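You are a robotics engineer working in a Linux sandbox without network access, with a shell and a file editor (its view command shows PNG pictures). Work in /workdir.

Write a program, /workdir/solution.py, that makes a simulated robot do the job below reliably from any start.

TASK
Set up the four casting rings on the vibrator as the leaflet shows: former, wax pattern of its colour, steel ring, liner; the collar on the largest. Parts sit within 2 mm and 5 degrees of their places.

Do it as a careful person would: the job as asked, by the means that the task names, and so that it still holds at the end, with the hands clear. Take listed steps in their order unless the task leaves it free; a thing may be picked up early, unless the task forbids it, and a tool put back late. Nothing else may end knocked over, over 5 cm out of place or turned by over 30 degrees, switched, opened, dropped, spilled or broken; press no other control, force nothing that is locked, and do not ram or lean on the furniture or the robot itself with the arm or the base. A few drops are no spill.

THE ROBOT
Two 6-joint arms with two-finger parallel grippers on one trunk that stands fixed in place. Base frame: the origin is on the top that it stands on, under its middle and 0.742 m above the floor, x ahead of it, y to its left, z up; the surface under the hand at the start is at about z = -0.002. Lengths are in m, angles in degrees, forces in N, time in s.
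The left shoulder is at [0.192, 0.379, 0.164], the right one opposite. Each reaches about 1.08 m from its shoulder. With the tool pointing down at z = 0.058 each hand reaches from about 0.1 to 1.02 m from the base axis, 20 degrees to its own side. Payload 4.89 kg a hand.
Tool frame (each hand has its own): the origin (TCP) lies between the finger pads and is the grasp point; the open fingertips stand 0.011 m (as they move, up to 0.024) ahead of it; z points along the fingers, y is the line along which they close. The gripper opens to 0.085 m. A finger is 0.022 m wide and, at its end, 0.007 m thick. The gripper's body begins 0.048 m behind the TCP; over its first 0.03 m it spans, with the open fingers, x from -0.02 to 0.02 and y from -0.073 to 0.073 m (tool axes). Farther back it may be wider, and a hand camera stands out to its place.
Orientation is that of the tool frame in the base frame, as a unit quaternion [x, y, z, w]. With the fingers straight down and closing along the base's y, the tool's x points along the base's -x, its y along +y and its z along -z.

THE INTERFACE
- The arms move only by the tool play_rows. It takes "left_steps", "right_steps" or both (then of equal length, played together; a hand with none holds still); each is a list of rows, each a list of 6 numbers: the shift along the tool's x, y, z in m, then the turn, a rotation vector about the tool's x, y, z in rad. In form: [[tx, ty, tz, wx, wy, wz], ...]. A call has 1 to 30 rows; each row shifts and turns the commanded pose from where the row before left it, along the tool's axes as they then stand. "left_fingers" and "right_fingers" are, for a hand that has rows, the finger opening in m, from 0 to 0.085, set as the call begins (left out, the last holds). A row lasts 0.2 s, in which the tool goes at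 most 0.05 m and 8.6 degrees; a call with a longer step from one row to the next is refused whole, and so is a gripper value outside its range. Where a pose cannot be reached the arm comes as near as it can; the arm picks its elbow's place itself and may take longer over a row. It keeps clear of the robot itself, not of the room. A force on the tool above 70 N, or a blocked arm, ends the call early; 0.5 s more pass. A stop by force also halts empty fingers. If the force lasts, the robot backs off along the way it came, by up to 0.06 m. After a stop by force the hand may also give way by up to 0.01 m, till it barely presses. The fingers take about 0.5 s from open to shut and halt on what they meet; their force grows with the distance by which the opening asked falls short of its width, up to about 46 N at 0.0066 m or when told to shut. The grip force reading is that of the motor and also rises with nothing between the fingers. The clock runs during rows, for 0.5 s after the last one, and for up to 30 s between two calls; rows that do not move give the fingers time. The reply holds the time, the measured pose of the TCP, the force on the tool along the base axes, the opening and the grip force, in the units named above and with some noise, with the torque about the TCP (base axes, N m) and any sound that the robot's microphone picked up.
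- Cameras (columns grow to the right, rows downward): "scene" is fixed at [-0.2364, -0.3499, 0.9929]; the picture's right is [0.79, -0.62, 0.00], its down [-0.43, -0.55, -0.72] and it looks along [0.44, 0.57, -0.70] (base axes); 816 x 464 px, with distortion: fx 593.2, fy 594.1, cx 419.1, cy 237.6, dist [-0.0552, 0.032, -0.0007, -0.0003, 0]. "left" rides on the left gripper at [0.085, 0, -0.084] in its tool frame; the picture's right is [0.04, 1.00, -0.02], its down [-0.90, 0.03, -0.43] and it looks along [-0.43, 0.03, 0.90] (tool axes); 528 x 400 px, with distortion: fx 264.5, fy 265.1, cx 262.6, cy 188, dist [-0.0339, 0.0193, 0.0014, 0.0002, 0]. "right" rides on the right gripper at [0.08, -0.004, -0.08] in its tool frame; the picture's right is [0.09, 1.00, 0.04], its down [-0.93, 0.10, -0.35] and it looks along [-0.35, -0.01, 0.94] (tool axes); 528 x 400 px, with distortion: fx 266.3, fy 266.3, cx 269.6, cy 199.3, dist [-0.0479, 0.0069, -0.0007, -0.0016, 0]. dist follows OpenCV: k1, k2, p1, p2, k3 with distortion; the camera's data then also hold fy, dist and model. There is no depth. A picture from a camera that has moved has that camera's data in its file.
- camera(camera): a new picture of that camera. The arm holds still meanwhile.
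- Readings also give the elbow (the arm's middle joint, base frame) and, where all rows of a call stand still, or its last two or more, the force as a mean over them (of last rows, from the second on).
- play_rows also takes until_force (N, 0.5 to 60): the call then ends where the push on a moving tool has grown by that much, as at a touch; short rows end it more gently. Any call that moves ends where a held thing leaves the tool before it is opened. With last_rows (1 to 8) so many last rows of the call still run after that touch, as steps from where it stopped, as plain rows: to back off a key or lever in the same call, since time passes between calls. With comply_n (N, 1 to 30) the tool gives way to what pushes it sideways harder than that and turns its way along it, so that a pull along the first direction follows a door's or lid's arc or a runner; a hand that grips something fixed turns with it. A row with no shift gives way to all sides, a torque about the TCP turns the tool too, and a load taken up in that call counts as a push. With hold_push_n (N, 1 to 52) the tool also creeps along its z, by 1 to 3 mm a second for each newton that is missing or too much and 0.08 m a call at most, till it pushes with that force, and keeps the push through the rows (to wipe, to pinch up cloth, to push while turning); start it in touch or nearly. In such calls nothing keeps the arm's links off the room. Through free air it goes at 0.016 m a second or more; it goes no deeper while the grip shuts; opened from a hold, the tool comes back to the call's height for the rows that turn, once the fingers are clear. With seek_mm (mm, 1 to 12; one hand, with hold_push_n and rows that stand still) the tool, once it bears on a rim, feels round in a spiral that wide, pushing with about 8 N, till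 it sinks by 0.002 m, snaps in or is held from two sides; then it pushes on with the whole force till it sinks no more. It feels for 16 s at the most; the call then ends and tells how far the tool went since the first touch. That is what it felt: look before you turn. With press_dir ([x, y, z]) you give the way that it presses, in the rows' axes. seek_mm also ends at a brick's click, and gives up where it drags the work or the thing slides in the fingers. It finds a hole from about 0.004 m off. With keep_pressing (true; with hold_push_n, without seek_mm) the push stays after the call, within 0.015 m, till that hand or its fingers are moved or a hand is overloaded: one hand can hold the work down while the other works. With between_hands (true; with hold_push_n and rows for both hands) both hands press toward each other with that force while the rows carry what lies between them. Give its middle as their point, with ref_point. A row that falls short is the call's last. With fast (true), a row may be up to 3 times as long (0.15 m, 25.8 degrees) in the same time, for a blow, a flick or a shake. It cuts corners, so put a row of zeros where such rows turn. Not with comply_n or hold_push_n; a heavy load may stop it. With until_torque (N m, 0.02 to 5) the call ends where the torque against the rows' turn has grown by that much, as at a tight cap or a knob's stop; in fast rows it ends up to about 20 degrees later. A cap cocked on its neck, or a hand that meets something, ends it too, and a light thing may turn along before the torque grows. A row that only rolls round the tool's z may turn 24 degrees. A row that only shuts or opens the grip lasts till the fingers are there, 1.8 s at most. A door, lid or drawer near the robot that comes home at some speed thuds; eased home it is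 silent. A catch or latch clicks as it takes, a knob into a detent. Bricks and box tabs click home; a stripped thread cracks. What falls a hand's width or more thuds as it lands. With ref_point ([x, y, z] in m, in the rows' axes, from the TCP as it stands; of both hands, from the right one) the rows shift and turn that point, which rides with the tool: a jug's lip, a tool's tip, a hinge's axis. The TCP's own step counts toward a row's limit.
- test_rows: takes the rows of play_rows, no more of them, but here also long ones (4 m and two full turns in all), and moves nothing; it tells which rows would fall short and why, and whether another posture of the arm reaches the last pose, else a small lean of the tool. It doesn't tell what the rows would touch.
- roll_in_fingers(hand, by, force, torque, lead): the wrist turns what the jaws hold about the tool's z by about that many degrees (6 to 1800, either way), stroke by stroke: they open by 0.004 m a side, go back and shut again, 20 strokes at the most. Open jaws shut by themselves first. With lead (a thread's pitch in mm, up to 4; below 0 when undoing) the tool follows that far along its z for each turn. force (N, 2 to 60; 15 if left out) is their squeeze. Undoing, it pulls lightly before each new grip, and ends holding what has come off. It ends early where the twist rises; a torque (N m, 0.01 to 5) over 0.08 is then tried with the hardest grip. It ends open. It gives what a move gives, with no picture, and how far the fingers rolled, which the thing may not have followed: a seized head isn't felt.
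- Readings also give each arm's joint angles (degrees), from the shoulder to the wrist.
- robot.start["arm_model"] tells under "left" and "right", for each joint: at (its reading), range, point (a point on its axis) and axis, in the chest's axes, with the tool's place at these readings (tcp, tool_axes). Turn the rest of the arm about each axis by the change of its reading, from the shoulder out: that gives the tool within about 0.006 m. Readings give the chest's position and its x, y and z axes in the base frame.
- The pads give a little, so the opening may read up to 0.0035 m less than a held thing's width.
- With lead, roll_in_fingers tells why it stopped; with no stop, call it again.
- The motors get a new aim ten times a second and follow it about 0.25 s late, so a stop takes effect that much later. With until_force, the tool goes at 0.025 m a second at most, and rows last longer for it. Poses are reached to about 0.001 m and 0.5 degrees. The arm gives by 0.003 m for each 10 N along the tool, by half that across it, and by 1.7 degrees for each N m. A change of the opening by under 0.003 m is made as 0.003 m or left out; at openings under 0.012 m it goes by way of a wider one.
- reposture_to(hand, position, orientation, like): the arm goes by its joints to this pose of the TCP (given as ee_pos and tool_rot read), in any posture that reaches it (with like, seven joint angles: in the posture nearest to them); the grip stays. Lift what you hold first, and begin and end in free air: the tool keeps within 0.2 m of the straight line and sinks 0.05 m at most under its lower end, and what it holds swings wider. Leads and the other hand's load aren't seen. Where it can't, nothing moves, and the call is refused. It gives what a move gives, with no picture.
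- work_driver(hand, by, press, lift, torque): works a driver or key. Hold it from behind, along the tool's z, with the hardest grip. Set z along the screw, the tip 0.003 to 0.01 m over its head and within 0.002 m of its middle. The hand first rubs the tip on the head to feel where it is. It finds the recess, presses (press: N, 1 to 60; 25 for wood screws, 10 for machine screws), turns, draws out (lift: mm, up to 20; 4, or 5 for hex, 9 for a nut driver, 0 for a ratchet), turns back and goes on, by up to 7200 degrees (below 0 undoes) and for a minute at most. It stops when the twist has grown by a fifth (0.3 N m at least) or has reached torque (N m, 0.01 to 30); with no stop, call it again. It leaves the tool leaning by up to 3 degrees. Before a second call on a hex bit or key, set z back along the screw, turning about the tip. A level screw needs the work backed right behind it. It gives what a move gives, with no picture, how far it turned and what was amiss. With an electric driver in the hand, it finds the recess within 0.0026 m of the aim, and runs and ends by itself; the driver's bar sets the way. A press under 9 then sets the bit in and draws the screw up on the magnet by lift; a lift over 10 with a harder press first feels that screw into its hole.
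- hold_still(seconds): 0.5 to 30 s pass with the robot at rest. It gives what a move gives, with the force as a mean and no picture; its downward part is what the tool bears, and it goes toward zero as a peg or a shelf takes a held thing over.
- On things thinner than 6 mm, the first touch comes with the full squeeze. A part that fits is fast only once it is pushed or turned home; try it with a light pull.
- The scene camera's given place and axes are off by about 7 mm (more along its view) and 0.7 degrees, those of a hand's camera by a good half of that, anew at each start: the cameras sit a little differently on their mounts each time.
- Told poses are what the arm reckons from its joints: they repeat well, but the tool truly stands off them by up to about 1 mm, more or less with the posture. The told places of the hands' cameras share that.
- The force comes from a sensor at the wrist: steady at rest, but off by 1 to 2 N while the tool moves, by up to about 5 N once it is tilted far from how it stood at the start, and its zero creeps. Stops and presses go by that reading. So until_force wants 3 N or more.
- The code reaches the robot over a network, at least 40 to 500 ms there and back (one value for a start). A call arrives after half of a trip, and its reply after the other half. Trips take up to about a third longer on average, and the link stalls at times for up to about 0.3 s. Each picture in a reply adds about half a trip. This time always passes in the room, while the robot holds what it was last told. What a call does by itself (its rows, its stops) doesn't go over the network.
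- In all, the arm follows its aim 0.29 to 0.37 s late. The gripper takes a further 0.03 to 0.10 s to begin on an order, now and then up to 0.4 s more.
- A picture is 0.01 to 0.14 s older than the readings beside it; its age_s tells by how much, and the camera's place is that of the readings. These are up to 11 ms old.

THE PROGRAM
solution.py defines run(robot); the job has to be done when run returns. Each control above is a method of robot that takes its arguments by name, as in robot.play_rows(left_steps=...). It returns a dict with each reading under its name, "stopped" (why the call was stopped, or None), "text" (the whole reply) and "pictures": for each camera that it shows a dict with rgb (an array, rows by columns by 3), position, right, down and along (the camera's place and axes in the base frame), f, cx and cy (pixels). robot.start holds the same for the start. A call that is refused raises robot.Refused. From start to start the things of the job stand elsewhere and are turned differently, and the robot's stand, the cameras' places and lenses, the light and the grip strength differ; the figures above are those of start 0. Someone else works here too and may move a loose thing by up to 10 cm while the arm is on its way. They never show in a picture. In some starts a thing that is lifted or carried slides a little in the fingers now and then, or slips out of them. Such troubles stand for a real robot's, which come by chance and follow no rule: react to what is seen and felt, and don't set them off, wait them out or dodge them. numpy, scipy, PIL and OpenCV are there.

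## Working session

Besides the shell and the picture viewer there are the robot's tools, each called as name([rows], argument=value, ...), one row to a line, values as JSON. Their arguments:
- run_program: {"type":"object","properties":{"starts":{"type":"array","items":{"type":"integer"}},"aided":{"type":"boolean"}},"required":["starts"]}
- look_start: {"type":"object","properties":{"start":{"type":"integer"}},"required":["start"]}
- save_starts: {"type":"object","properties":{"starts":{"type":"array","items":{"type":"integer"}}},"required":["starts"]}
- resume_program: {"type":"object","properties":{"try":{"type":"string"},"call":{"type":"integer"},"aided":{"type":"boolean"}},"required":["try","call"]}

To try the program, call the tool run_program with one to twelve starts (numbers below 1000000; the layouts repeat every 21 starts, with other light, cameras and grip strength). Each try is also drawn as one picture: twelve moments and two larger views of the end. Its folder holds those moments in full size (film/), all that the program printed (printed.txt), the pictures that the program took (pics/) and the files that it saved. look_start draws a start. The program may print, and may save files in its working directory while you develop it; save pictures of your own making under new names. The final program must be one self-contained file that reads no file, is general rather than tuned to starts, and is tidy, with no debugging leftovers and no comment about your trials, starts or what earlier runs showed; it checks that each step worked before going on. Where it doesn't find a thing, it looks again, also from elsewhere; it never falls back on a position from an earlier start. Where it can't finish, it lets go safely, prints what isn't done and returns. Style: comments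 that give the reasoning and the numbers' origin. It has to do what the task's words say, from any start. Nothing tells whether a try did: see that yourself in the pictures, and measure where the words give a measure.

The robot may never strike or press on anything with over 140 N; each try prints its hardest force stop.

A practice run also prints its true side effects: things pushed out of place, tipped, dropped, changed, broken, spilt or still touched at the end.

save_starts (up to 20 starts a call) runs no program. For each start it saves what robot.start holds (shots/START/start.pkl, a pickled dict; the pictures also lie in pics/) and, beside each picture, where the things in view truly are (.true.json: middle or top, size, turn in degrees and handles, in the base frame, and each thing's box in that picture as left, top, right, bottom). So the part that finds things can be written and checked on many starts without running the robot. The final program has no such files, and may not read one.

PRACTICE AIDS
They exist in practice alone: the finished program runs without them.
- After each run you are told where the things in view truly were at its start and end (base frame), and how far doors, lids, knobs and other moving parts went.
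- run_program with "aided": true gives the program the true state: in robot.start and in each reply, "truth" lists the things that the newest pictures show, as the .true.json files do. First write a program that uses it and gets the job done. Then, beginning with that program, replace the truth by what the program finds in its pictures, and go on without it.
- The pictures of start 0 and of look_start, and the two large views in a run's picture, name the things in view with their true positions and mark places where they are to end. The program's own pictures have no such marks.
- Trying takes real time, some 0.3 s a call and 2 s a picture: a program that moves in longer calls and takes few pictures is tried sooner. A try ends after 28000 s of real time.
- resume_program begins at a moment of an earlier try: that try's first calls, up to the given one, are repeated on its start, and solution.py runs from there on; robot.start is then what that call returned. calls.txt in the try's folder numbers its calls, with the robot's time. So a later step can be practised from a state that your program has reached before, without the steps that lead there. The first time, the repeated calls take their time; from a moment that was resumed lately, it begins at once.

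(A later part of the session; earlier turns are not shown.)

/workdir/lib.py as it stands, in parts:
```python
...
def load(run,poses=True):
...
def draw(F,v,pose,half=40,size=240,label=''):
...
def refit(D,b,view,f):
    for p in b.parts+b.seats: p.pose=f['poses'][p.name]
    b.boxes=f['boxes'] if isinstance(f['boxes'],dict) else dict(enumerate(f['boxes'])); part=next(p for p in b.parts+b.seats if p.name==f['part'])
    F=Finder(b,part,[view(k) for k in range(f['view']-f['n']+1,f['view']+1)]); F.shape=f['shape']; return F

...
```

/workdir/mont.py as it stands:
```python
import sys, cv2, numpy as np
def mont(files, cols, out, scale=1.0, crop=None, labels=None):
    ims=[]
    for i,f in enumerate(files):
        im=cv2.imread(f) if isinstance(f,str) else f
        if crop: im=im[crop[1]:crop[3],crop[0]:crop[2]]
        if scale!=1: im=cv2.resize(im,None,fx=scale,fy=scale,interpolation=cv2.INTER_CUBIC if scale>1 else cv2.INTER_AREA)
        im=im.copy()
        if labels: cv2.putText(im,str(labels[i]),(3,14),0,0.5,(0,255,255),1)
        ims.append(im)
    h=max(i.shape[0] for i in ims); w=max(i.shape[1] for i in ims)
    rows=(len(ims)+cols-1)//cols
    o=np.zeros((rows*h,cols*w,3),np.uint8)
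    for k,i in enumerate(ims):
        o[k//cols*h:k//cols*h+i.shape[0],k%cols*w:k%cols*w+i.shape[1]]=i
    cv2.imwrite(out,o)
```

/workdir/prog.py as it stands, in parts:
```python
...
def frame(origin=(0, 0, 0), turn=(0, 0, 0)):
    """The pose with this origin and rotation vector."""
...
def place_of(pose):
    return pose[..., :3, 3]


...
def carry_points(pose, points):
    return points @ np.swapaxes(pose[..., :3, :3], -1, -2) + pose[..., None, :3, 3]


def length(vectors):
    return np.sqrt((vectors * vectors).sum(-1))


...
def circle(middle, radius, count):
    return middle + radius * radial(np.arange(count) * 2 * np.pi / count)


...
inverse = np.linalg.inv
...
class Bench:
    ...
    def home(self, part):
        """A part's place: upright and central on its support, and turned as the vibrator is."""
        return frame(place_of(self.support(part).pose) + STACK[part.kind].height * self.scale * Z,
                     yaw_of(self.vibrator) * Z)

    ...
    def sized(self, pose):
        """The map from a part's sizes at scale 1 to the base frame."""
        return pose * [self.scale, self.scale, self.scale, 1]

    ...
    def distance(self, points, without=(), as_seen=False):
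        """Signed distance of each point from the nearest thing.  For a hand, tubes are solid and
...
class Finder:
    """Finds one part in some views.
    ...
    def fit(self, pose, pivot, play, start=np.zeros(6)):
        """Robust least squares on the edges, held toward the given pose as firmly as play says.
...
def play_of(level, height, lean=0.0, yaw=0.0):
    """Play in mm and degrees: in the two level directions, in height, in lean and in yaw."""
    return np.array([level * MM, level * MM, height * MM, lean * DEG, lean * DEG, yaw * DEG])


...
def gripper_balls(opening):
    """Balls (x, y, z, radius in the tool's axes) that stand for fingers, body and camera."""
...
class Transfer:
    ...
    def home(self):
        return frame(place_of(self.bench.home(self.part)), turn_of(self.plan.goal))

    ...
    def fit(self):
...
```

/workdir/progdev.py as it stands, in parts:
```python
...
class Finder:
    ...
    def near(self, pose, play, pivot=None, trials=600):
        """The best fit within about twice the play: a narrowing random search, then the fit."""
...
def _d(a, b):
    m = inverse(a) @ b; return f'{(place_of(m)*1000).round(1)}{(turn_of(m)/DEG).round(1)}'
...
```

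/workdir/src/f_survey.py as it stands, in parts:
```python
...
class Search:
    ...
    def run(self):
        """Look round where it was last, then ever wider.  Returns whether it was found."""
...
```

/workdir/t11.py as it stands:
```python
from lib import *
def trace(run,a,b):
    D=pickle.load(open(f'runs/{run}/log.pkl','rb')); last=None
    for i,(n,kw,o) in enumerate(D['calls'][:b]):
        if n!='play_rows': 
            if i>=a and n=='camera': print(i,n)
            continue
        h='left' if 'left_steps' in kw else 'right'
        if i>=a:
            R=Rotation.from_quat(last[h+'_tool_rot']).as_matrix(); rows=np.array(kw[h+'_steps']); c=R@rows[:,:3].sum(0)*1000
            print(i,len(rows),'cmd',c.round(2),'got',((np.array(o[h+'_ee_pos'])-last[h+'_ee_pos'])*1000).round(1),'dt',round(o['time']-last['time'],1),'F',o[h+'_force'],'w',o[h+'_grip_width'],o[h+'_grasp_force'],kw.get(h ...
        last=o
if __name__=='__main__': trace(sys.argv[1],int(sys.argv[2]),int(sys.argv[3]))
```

```bash
cd /workdir && export OMP_NUM_THREADS=1 && grep -A13 "== mini yellow pattern" runs/019_start24/out.txt | cut -c1-130; c=$(grep "== mini yellow pattern" runs/019_start24/out.txt | sed 's/.*call \([0-9]*\).*/\1/'); python t11.py 019_start24 $((c+8)) $((c+45)); head -40 runs/019_start31/out.txt | cut -c1-130 | sed -n '1p;18,40p'; tail -42 runs/019_start31/out.txt | cut -c1-120 | grep -v measure
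```

```text
== mini yellow pattern left w 11.1 tilt 0 pinch 0 lean 0->0 yaw 159->159 call 261 t 397.2
  see  v46 pattern m 0.70 [-1.5  0.4  0. ][ 0.  0. -0.]
  see  v47 pattern m 0.96 [ 1.7 -0.6  0. ][ 0.  0. -0.]
  close under 0.72 read -0.3 F 3.4
  held v48 pattern m 0.15 [-0.  0. -0.][-0.1 -0.   0. ]
  held v48 pattern m 0.59 [-0.  -0.1 -4.8][-0.  -7.7 -0. ]
  held v48 pattern m 0.47 [-1.6 -0.  -2.6][-0.1 -8.2 -0. ]
  see  v48 former m 0.85 [0.1 0.1 0. ][ 0.  0. -0.]
  held v49 pattern m 0.64 [0.  0.4 0. ][ 0.2  0.  -0. ]
  held v49 pattern m 0.49 [ -0.   -0.3 -16.7][ 0. -7.  0.]
  held v49 pattern m 0.55 [-7.6  0.2 -3.3][ -0.  -12.4  -0. ]
  insert True #0 height 2.6 mouth 8.1 stops [('row 6 ', 0.1085), ('row 2 ', 0.1082)]
  see  v51 pattern m 0.56 [ 0.1 -0.4 -0.2][ 0.2  0.4 -0. ]
  see  v51 pattern m 0.52 [ 1.3 -0.8 -8.4][0.6 1.7 0. ]
269 camera
270 6 cmd [ -0.24   0.02 -29.49] got [  0.1   0.2 -29.7] dt 2.2 F [0.1, -0.2, 0.1] w 0.0187 0.0 None 
271 3 cmd [-0. -0. -0.] got [ 0.  -0.1  0. ] dt 1.4 F [0.0, 0.0, 0.0] w 0.0149 0.0 0.0142 
272 3 cmd [-0. -0. -0.] got [0. 0. 0.] dt 1.3 F [0.2, -0.3, 0.2] w 0.0112 0.5 0.0109 
273 3 cmd [-0. -0. -0.] got [0. 0. 0.] dt 1.4 F [-0.1, 0.2, 0.3] w 0.0139 0.0 0.0141 
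274 3 cmd [-0. -0. -0.] got [0. 0. 0.] dt 1.4 F [0.1, -0.1, 0.4] w 0.0112 0.1 0.0108 
275 3 cmd [-0. -0. -0.] got [ 0.   0.  -0.1] dt 1.3 F [0.3, -0.2, 0.3] w 0.0139 0.0 0.014 
276 3 cmd [-0. -0. -0.] got [0. 0. 0.] dt 1.4 F [0.1, -0.2, 0.4] w 0.0112 0.1 0.0107 
277 3 cmd [-0. -0. -0.] got [0. 0. 0.] dt 1.4 F [0.1, -0.4, 0.5] w 0.0139 0.1 0.0139 
278 3 cmd [-0. -0. -0.] got [0. 0. 0.] dt 1.4 F [0.0, -0.2, 0.5] w 0.0112 0.1 0.0106 
279 3 cmd [-0. -0. -0.] got [0. 0. 0.] dt 1.4 F [0.2, -0.3, 0.6] w 0.0139 0.0 0.0137 
280 3 cmd [-0. -0. -0.] got [0. 0. 0.] dt 1.3 F [0.0, -0.3, 0.5] w 0.0108 3.4 0.0104 
281 6 cmd [ 0.01 -0.   15.  ] got [ 0.2  0.1 14.8] dt 2.0 F [0.1, 0.3, -0.4] w 0.0108 3.7 None 
283 22 cmd [-124.78 -215.15   66.54] got [-125.2 -215.4   65.8] dt 5.4 F [0.3, 0.1, -0.2] w 0.0108 3.8 None 
284 1 cmd [-0.  0.  0.] got [0.1 0.  0. ] dt 0.9 F [0.1, 0.1, -0.3] w 0.0108 4.0 None 
285 camera
287 7 cmd [ 48.12 -20.51   2.56] got [ 47.8 -20.3   4.5] dt 2.8 F [-0.9, -0.2, -0.1] w 0.0108 3.9 None 
288 3 cmd [  0.12  -0.03 -12.09] got [  0.5  -0.5 -11.5] dt 1.4 F [-0.4, -0.2, 0.2] w 0.0108 4.3 None 
289 6 cmd [  0.01   0.   -11.5 ] got [ 0.1  0.2 -8. ] dt 1.9 F [-0.4, -0.1, 1.0] w 0.0108 4.0 None row 6 (left hand): the force on the too
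290 2 cmd [-0.   0.  -3.5] got [ 0.1  0.  -0.3] dt 1.3 F [-0.1, 0.5, 1.6] w 0.0108 3.7 None row 2 (left hand): the force on the too
291 1 cmd [ 0. -0.  0.] got [ 0.  -0.1  0.1] dt 1.0 F [-0.5, 0.5, 1.6] w 0.0108 4.0 None 
292 camera
293 3 cmd [ 0. -0.  0.] got [ 0.   0.  -0.1] dt 2.0 F [-0.5, 0.1, 0.1] w 0.0187 0.1 0.0191 
294 7 cmd [ 0.01  0.07 35.  ] got [-0.7 -0.2 35.2] dt 2.1 F [-0.5, -0.3, -0.3] w 0.0187 0.2 None 
295 1 cmd [ 0. -0. -0.] got [ 0.   0.  -0.2] dt 1.0 F [-0.2, -0.1, -0.5] w 0.0187 0.0 None 
296 camera
298 6 cmd [-53.49  22.33   4.99] got [-53.   22.7   4.7] dt 2.3 F [0.0, -0.7, -0.3] w 0.0187 0.0 None 
299 1 cmd [-0. -0. -0.] got [0. 0. 0.] dt 1.0 F [0.5, -0.4, 0.0] w 0.0187 0.1 None 
300 camera
301 3 cmd [-0. -0. -0.] got [0. 0. 0.] dt 3.1 F [0.4, -0.5, -0.2] w 0.0268 0.0 0.027 
scale 0.9219 table -0.003 yaw -7.6 missing []
  close under 6.00 read -4.1 F 9.3
  held v30 former m 0.90 [-0.   0.3 -0. ][ 0.3 -0.2 -0. ]
  see  v30 seat m 1.00 [-0.3  0.3  0. ][0. 0. 0.]
  held v31 former m 0.88 [-0.  -0.4 -0. ][-0.1 -0.1 -0.1]
  insert True #0 height -0.2 mouth 4.5 stops [('row 5 ', 0.0792)]
  see  v33 former m 0.89 [ 0.2 -0.4 -0. ][0.  0.3 0. ]
== medium blue former left w 48.0 tilt 24 pinch 0 lean 0->0 yaw 22->22 call 175 t 270.1
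  see  v34 former m 0.99 [ 0.2 -0.3  0. ][ 0.  0. -0.]
  see  v35 former m 0.95 [0.1 0.1 0. ][ 0.  0. -0.]
  close under 6.00 read -4.4 F 6.6
  held v36 former m 0.88 [-0.1  0.1 -0. ][-0.6 -0.1 -0.5]
  see  v36 seat m 1.00 [ 0.  -0.1  0. ][0. 0. 0.]
  insert False #0 height 4.4 mouth 4.5 stops [('row 4 ', 0.0806)]
  held v37 former m 0.88 [-0.1 -0.1 -0. ][-0.4 -0.1 -0.4]
  see  v37 seat m 1.00 [-0.1  0.   0. ][0. 0. 0.]
  insert False #1 height 4.6 mouth 4.5 stops [('row 4 ', 0.0808)]
  held v38 former m 0.87 [-0.1  0.2 -0. ][-0.2 -0.1 -0.4]
  see  v38 seat m 1.00 [-0.1  0.2  0. ][0. 0. 0.]
  insert False #2 height 4.6 mouth 4.5 stops [('row 5 ', 0.0808)]
  held v39 former m 0.87 [-0.3 -0.1 -0.1][-0.1 -0.1 -0.3]
  see  v39 seat m 1.00 [-0.  -0.2  0. ][0. 0. 0.]
  insert False #3 height 4.5 mouth 4.5 stops [('row 4 ', 0.0808)]
  held v40 former m 0.85 [0.4 0.1 0.1][ 0.1 -0.1 -0.2]
  see  v302 ring m 0.66 [0.1 0.4 0. ][ 0.  0. -0.]
  see  v302 ring m 0.53 [-0.2 -0.4  0. ][ 0.  0. -0.]
  REVIEW lost: ['large steel ring', 'large white liner', 'large orange collar']
  test_rows: left hand would fall short: row 8, 9, 10 (row 8: joint 1 at its end (1 is at the shoulder); short by 0.022 
  test_rows: left hand would fall short: row 10, 11, 12 (row 10: joint 1 at its end (1 is at the shoulder); short by 0.0
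  test_rows: left hand would fall short: row 8, 9, 10 (row 8: joint 1 at its end (1 is at the shoulder); short by 0.028 
  test_rows: left hand would fall short: row 8, 9, 10 (row 8: joint 1 at its end (1 is at the shoulder); short by 0.022 
  test_rows: left hand would fall short: row 10, 11, 12 (row 10: joint 1 at its end (1 is at the shoulder); short by 0.0
  test_rows: left hand would fall short: row 8, 9, 10 (row 8: joint 1 at its end (1 is at the shoulder); short by 0.028 
  test_rows: left hand would fall short: row 8, 9, 10 (row 8: joint 1 at its end (1 is at the shoulder); short by 0.022 
  test_rows: left hand would fall short: row 10, 11, 12 (row 10: joint 1 at its end (1 is at the shoulder); short by 0.0
  test_rows: left hand would fall short: row 24, 25, 26, 27, 28, 29, 30 (row 24: joint 1 at its end (1 is at the shoulde
  SEARCH#9 large steel ring True placed True [408. 384.  81.] 0  cpu 50
  test_rows: left hand would fall short: row 8, 9, 10 (row 8: joint 1 at its end (1 is at the shoulder); short by 0.022 
  test_rows: left hand would fall short: row 10, 11, 12 (row 10: joint 1 at its end (1 is at the shoulder); short by 0.0
  test_rows: left hand would fall short: row 8, 9, 10 (row 8: joint 1 at its end (1 is at the shoulder); short by 0.028 
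  test_rows: left hand would fall short: row 8, 9, 10 (row 8: joint 1 at its end (1 is at the shoulder); short by 0.022 
  test_rows: left hand would fall short: row 10, 11, 12 (row 10: joint 1 at its end (1 is at the shoulder); short by 0.0
  test_rows: left hand would fall short: row 8, 9, 10 (row 8: joint 1 at its end (1 is at the shoulder); short by 0.028 
  test_rows: left hand would fall short: row 8, 9, 10 (row 8: joint 1 at its end (1 is at the shoulder); short by 0.022 
  test_rows: left hand would fall short: row 10, 11, 12 (row 10: joint 1 at its end (1 is at the shoulder); short by 0.0
  test_rows: left hand would fall short: row 24, 25, 26, 27, 28, 29, 30 (row 24: joint 1 at its end (1 is at the shoulde
  test_rows: left hand would fall short: row 8 (row 8: joint 1 at its end (1 is at the shoulder); short by 0.005 m and 0
  SEARCH#10 large white liner False placed False False False  cpu 55
The large white liner: it cannot be found.
  see  v386 ring m 0.26 [ 0.4  0.4 -0.3][-0.   0.3 -0. ]
  see  v386 ring m 0.26 [-1.   0.5 -1.9][ 0.5  3.  -0. ]
  see  v386 pattern m 0.46 [ 0.4  0.4 -0.3][ 0.1 -0.1 -0.1]
  see  v386 pattern m 0.46 [ 0.6  0.6 -0.4][ 0.4 -0.7 -0.1]
  see  v386 ring m 0.43 [ 0.6 -0.1  0. ][ 0.  0. -0.]
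  see  v386 ring m 0.62 [0.4 0.5 0. ][ 0.  0. -0.]
  see  v386 ring m 0.53 [ 0.  -0.2  0. ][ 0.  0. -0.]
  REVIEW lost: ['large steel ring']
Not in place: large steel ring, large white liner, large orange collar.
real 3673 cpu 399 calls 2492 views 387
```

View /workdir/runs/019_start31/film.png

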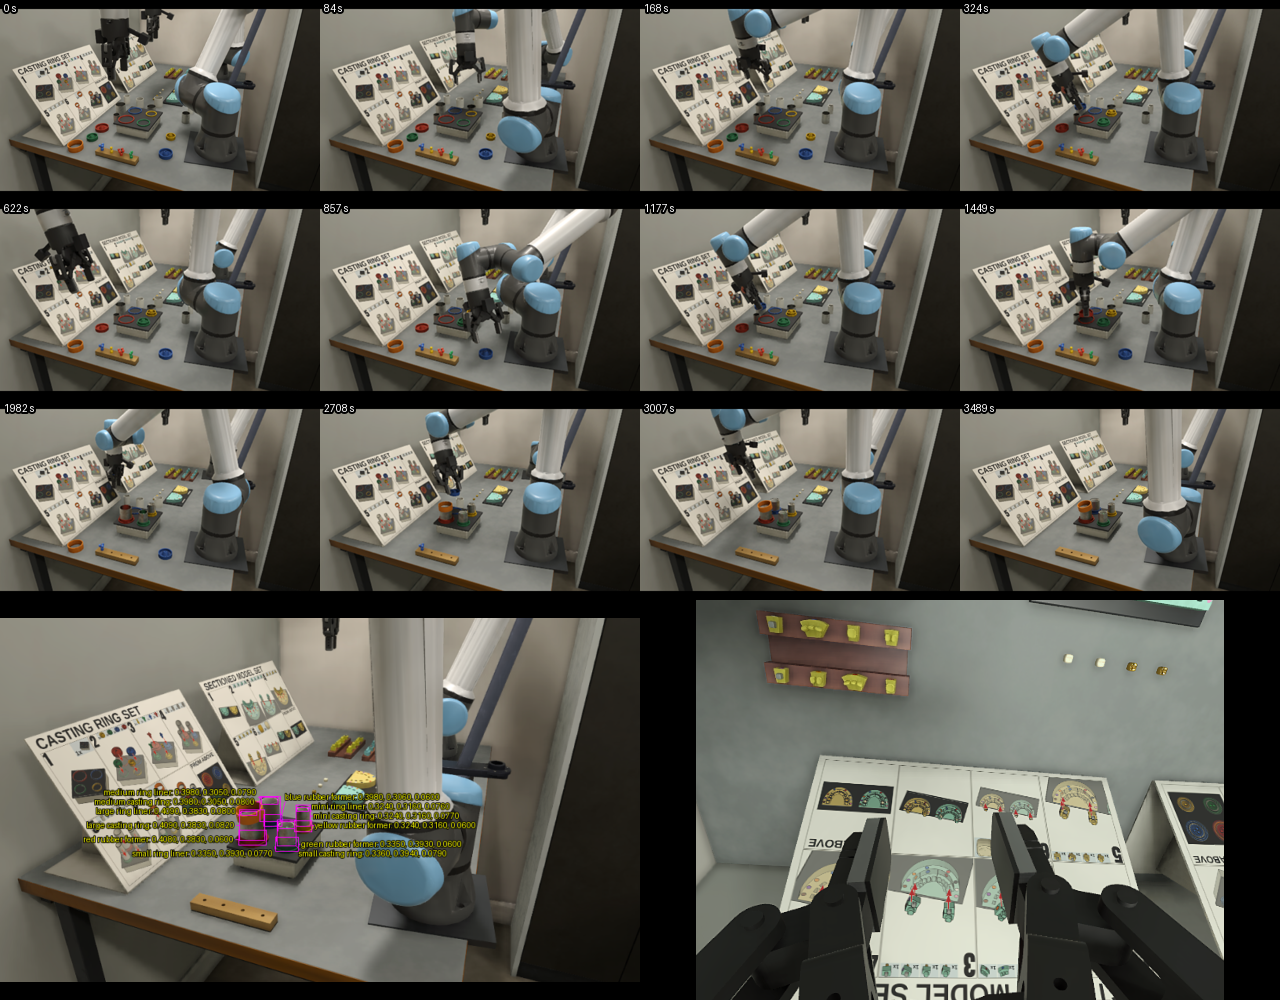

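```bash
cd /workdir && export OMP_NUM_THREADS=1 && grep -n "collar" runs/019_start31/out.txt | cut -c1-120; grep -A12 "== large orange" runs/019_start31/out.txt | cut -c1-120|grep -v collar; grep "== medium" runs/019_start31/out.txt | cut -c1-110; cat > t36.py <<'E'
from lib import *
# t36.py half run:view:kind[:nth] ...
ims=[]; cache={}
for a in sys.argv[2:]:
    run,k,kind,*n=a.split(':'); k=int(k); n=int(n[0]) if n else 0
    if run not in cache: cache={run:load(run)}
    D,b,arms,view=cache[run]
    f=[f for f in D['fits'] if f['view']==k and kind in f['part']][n]; F=refit(D,b,view,f)
    for v in F.views: ims.append(draw(F,v,f['got'],half=int(sys.argv[1]),size=300,label=f"{run[-2:]} v{k} {kind} {f['match']:.2f}"))
mont(ims,4,'tmp/m.png')
E
python t36.py 75 019_start24:48:pattern:1 019_start24:49:pattern 019_start24:51:pattern 019_start31:36:former 019_start31:302:collar
```

```text
411:== large orange collar left w 7.0 tilt 0 pinch 0 lean 0->0 yaw -98->-98 call 1484 t 2089.4
412:  see  v217 collar m 1.00 [0.  0.3 0. ][ 0.  0. -0.]
413:  see  v218 collar m 1.00 [ 0.2 -0.2  0. ][ 0.  0. -0.]
415:  held v219 collar m 0.95 [-0.  -0.3  0. ][ 0.1 -0.2  0.4]
417:  held v220 collar m 0.93 [0. 0. 0.][ 0.3  0.1 -0. ]
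419:  see  v222 collar m 0.96 [-0.5  0.8  1.2][0.2 0.2 0. ]
420:  see  v225 collar m 0.93 [-0.2  0.3  0.5][-0.2 -0.   0. ]
486:  see  v244 collar m 0.92 [-0.1  0.2  0.2][-0.3 -0.2 -0. ]
551:  see  v263 collar m 0.91 [-0.3  0.2  0.3][-0.2  0.2 -0. ]
651:  see  v302 collar m 0.33 [1.3 1.6 2.2][-0.5  1.7 -0. ]
652:  see  v302 collar m 0.96 [0.2 0.4 3.1][-8.9  7.2 -0. ]
661:  REVIEW lost: ['large steel ring', 'large white liner', 'large orange collar']
699:Not in place: large steel ring, large white liner, large orange collar.
  close under 1.20 read -0.2 F 8.3
  see  v219 ring m 0.89 [0.3 0.1 0. ][ 0.  0. -0.]
  insert True #0 height 0.5 mouth 7.4 stops [('row 6 ', 0.1323)]
  see  v225 ring m 0.57 [0.2 0.4 0. ][ 0.  0. -0.]
  see  v225 ring m 0.49 [-0.1 -0.3  0. ][ 0.  0. -0.]
  REVIEW lost: []
== medium blue former left w 48.0 tilt 24 pinch 0 lean 0->0 yaw 22->22 call 175 t 270.1
== medium blue former left w 48.0 tilt 24 pinch 0 lean 0->0 yaw 22->22 call 313 t 458.0
== medium blue former left w 48.0 tilt 24 pinch 0 lean 0->0 yaw 22->22 call 463 t 658.6
== medium blue former left w 48.0 tilt 24 pinch 0 lean 0->0 yaw 22->22 call 617 t 865.2
== medium blue former left w 48.0 tilt 24 pinch 0 lean 0->0 yaw 22->22 call 769 t 1067.5
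== medium blue former left w 48.0 tilt 24 pinch 0 lean 0->0 yaw 22->22 call 918 t 1274.5
== medium blue former left w 48.0 tilt 24 pinch 0 lean 0->0 yaw -158->142 call 1577 t 2203.7
== medium blue former left w 48.0 tilt 24 pinch 0 lean 0->0 yaw -158->142 call 1738 t 2419.2
== medium blue former left w 48.0 tilt 24 pinch 0 lean 0->0 yaw -158->142 call 1901 t 2638.0
== medium blue pattern left w 17.2 tilt 0 pinch 0 lean 0->0 yaw -8->-8 call 2009 t 2769.0
== medium steel ring left w 40.2 tilt 0 pinch 0 lean 0->0 yaw 82->82 call 2049 t 2822.2
== medium white liner left w 36.3 tilt 0 pinch 0 lean 0->0 yaw 67->67 call 2083 t 2865.1
```

View /workdir/tmp/m.png

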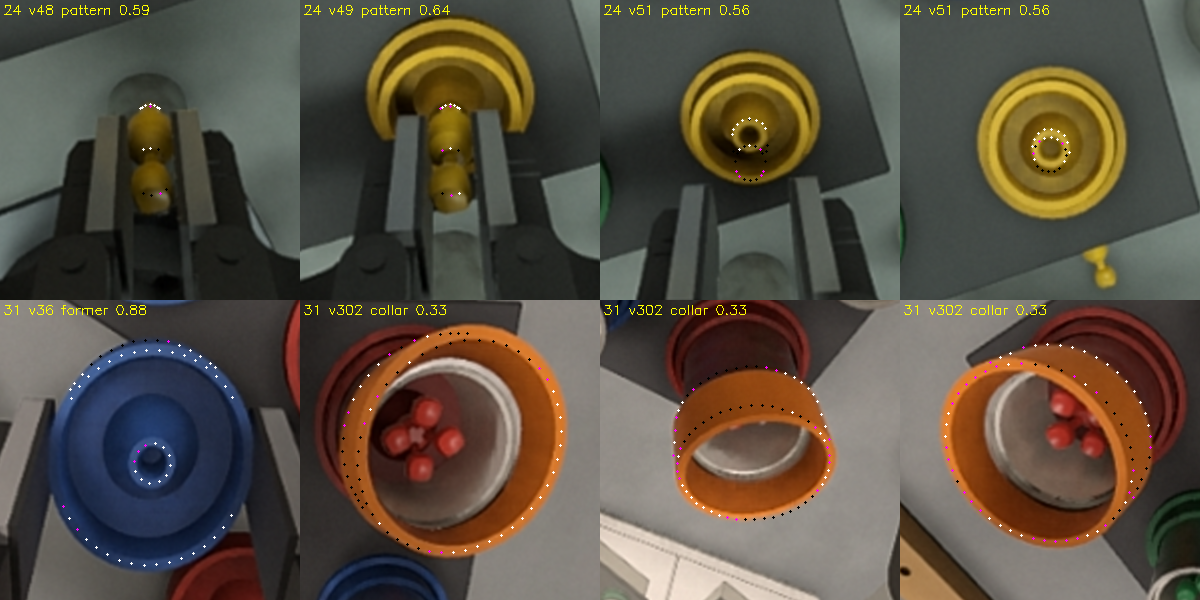

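```bash
cd /workdir && export OMP_NUM_THREADS=1; cat > t37.py <<'E'
from lib import *
def path(D,arms,a,z):
    last=D['start']
    for i,(n,kw,o) in enumerate(D['calls'][:z]):
        if n!='play_rows' or not isinstance(o,dict): continue
        h=arms.hands[0 if 'left_steps' in kw else 1]
        if i>=a:
            h.link.readings=last; P=[h.pose]; w0=h.opening
            for r in kw[h.name+'_steps']: P.append(P[-1]@frame(r[:3],r[3:]))
            h.link.readings=o
            yield i,h,np.array(P if not o['stopped'] else [P[0],h.pose]),h.opening,o
        last=o
if __name__=='__main__':
    D,b,arms,view=load('019_start31'); collar=b.parts[-1]; collar.pose=b.home(collar)
    for i,h,P,w,o in path(D,arms,1901,2135):
        B=gripper_balls(w); others=[p for p in b.parts+b.seats if p is not collar]; box=b.boxes; b.boxes={}; t=b.table; b.table=-1
        g=b.distance(carry_points(P,B[:,:3]),others)-B[:,3]; b.boxes=box; b.table=t
        if g.min()<.008: print(i,len(P),round(g.min()*1000,1),B[g.min(0).argmin()]*1000,round(w*1000),o[h.name+'_force'],(o['stopped'] or '')[:20])
    for i,h,P,w,o in path(D,arms,190,215):
        if o['stopped']:
            B=gripper_balls(w); print(i,'finger-seat gap',(b.distance(carry_points(P[-1],B[:,:3]),b.parts)-B[:,3]).min()*1000)
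E
python t37.py | tail -32
```

```text
2037 4 7.6 [ -5.    29.4  -23.89  17.  ] 25 [0.7, 0.9, 0.4] 
2038 8 7.5 [  5.    29.4  -23.89  17.  ] 25 [0.1, 0.7, -0.5] 
194 finger-seat gap 0.32941270791244454
203 finger-seat gap 0.3061673755100358
212 finger-seat gap 0.3061673755100358
```

```bash
cd /workdir && export OMP_NUM_THREADS=1 && python - <<'E'
from lib import *
D,b,arms,view=load('019_start31'); collar=b.parts[-1]
f=[f for f in D['fits'] if f['view']==302 and 'collar' in f['part']]
for k in range(276,302):
    v=view(k); F=Finder(b,collar,[v]); a=F.fit(f[0]['pose'],f[0]['pose'],play_of(.5,.5)); c=F.fit(f[1]['got'],f[1]['got'],play_of(.5,.5))
    if a.seen>.2: print(k,D['shots'][k][0],round(a.match,2),round(c.match,2))
E
python t11.py 019_start31 2028 2046
```

```text
276 1956 0.95 0.31
277 1967 0.96 0.34
278 1977 0.97 0.33
279 1987 0.95 0.32
281 2000 0.18 0.39
282 2004 0.27 0.34
285 2030 0.11 0.25
286 2036 0.0 0.0
287 2040 0.34 0.43
288 2044 0.24 0.33
291 2064 0.01 0.02
293 2074 0.17 0.93
294 2078 0.38 0.89
297 2098 0.08 0.33
298 2109 0.2 0.93
299 2113 0.34 0.99
300 2117 0.27 0.94
301 2121 0.28 0.97
2028 19 cmd [  17.9  -241.53   60.51] got [  17.2 -241.2   60.5] dt 4.7 F [1.1, 1.5, -0.1] w 0.0173 4.4 None 
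2029 1 cmd [0. 0. 0.] got [0.1 0.1 0. ] dt 1.0 F [1.2, 1.5, -0.1] w 0.0173 4.0 None 
2030 camera
2032 7 cmd [-57.15   5.65  -0.07] got [-56.9   5.6  -0.1] dt 2.7 F [0.7, 1.0, 0.2] w 0.0173 3.4 None 
2033 3 cmd [  0.03  -0.08 -12.37] got [  0.   -0.1 -12.2] dt 1.4 F [0.5, 1.0, 0.0] w 0.0173 4.0 None 
2034 6 cmd [ -0.01   0.02 -10.63] got [  0.    0.1 -10.6] dt 1.9 F [0.6, 0.6, 2.4] w 0.0173 3.8 None 
2035 1 cmd [-0. -0. -0.] got [0. 0. 0.] dt 1.0 F [0.3, 1.0, 2.3] w 0.0173 3.9 None 
2036 camera
2037 3 cmd [-0. -0. -0.] got [ 0.2 -0.1 -1. ] dt 2.0 F [0.7, 0.9, 0.4] w 0.0248 0.0 0.0252 
2038 7 cmd [ 0.02 -0.03 35.  ] got [-0.4 -0.3 35.4] dt 2.2 F [0.1, 0.7, -0.5] w 0.0248 0.0 None 
2039 1 cmd [0. 0. 0.] got [0. 0. 0.] dt 0.9 F [0.3, 0.7, -0.3] w 0.0248 0.0 None 
2040 camera
2042 6 cmd [55.67 -5.88  4.99] got [55.2 -5.2  5.4] dt 2.2 F [-0.1, 1.1, -0.2] w 0.0248 0.0 None 
2043 1 cmd [-0.  0.  0.] got [0.  0.1 0.1] dt 0.9 F [-0.3, 1.3, 0.2] w 0.0248 0.2 None 
2044 camera
2045 3 cmd [-0.  0.  0.] got [ 0.   0.  -0.1] dt 6.4 F [0.0, 1.1, 0.2] w 0.0488 0.1 0.0482 
```

```bash
cd /workdir && export OMP_NUM_THREADS=1 && python t11.py 019_start31 1987 2001; python - <<'E'
from t37 import *
D,b,arms,view=load('019_start31'); collar=b.parts[-1]; collar.pose=b.home(collar)
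rim=carry_points(b.sized(collar.pose),circle(collar.height*Z,collar.radius,72))
for i,h,P,w,o in path(D,arms,1993,2000):
    B=gripper_balls(w); L=carry_points(inverse(P[-1]),rim); g=length(L[:,None]-B[:,:3])-B[:,3]; a,c=np.unravel_index(g.argmin(),g.shape)
    print(i,round(w*1000),round(g.min()*1000,1),L[a]*1000,B[c]*1000)
print(place_of(h.camera))
mont([view(k).rgb[...,::-1].astype(np.uint8) for k in (280,281)],2,'tmp/m.png')
E
```

```text
1987 camera
1989 7 cmd [ -0.55  -0.02 -59.22] got [ -0.6  -0.2 -58.9] dt 2.7 F [0.7, 1.7, 0.2] w 0.0432 6.0 None 
1990 3 cmd [ -0.44  -1.4  -12.6 ] got [  0.3  -2.  -12.3] dt 1.4 F [0.3, 1.9, 0.2] w 0.0432 5.8 None 
1991 1 cmd [-0.24  0.24 -0.2 ] got [-0.1  0.   0. ] dt 1.0 F [0.2, 1.8, 0.1] w 0.0432 6.1 None 
1992 1 cmd [-0.19  0.24 -0.2 ] got [-0.2  1.  -1.6] dt 0.9 F [0.2, 1.1, 0.2] w 0.0432 6.0 None 
1993 4 cmd [-0.02 -0.   -6.55] got [ 0.   0.2 -3.7] dt 1.6 F [0.4, 1.8, 0.8] w 0.0432 5.8 None row 4 (left hand): the force on the too
1994 2 cmd [ 0.   -0.   -2.85] got [0. 0. 0.] dt 1.2 F [0.2, 1.9, 0.5] w 0.0432 6.7 None row 2 (left hand): the force on the too
1995 1 cmd [ 0. -0. -0.] got [0. 0. 0.] dt 0.9 F [0.1, 1.9, 0.4] w 0.0432 6.2 None 
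1996 camera
1997 3 cmd [ 0. -0. -0.] got [0.  0.1 0. ] dt 2.0 F [0.0, 1.8, 0.1] w 0.056 0.0 0.056 
1998 8 cmd [-0.15  0.2  35.  ] got [-0.6 -0.2 34.7] dt 2.4 F [0.4, 1.2, -0.2] w 0.056 0.0 None 
1999 1 cmd [ 0. -0. -0.] got [0.1 0.  0. ] dt 0.9 F [-0.2, 1.5, -0.4] w 0.056 0.1 None 
2000 camera
1993 43 18.3 [-36.04 -55.45 -26.8 ] [ -5.   -38.6  -25.74  17.  ]
1994 43 18.3 [-36.04 -55.45 -26.8 ] [ -5.   -38.6  -25.74  17.  ]
1995 43 18.3 [-36.04 -55.45 -26.8 ] [ -5.   -38.6  -25.74  17.  ]
1997 56 15.5 [-35.03 -57.51 -27.22] [ -5. -45. -28.  17.]
1998 56 18.9 [-24.83 -51.49   6.15] [ -5. -35.   9.   7.]
1999 56 19.4 [-24.83 -52.08   5.83] [ -5. -35.   9.   7.]
[ 0.08 -0.   -0.08]
```

View /workdir/tmp/m.png

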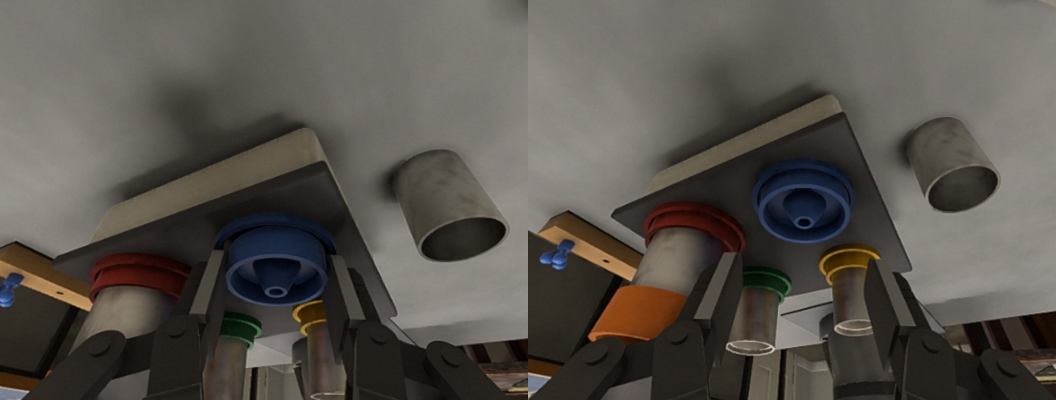

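```bash
cd /workdir && export OMP_NUM_THREADS=1 && python - <<'E'
from lib import *
import progdev
D,b,arms,view=load('019_start31'); collar=b.parts[-1]
f=[f for f in D['fits'] if f['view']==282][0]; refit(D,b,view,f); home=b.home(collar); ims=[]
for ks in ((279,),(281,282),(285,),(287,288),(293,294)):
    F=Finder(b,collar,[view(k) for k in ks]); s=F.near(home,play_of(2,2,5),trials=2000)
    print(ks,round(s.match,2),round(s.seen,2),progdev._d(home,s.pose)); ims+=[draw(F,v,home,half=70,size=280,label=str(k)) for k,v in zip(ks,F.views)]
mont(ims,4,'tmp/m.png')
E
```

```text
(279,) 0.95 0.69 [ 0.1 -0.4  0.8][ 0.1 -0.1  0. ]
(281, 282) 0.92 1.11 [0.1 0.2 1.9][-6.   3.1 -0. ]
(285,) 0.99 0.45 [-0.1 -0.   2.3][-6.1  3.  -0. ]
(287, 288) 0.99 1.37 [-0.   0.   2.8][-6.9  3.9 -0. ]
(293, 294) 0.98 1.63 [ 0.2 -0.2  3.9][-8.8  5.8  0. ]
```

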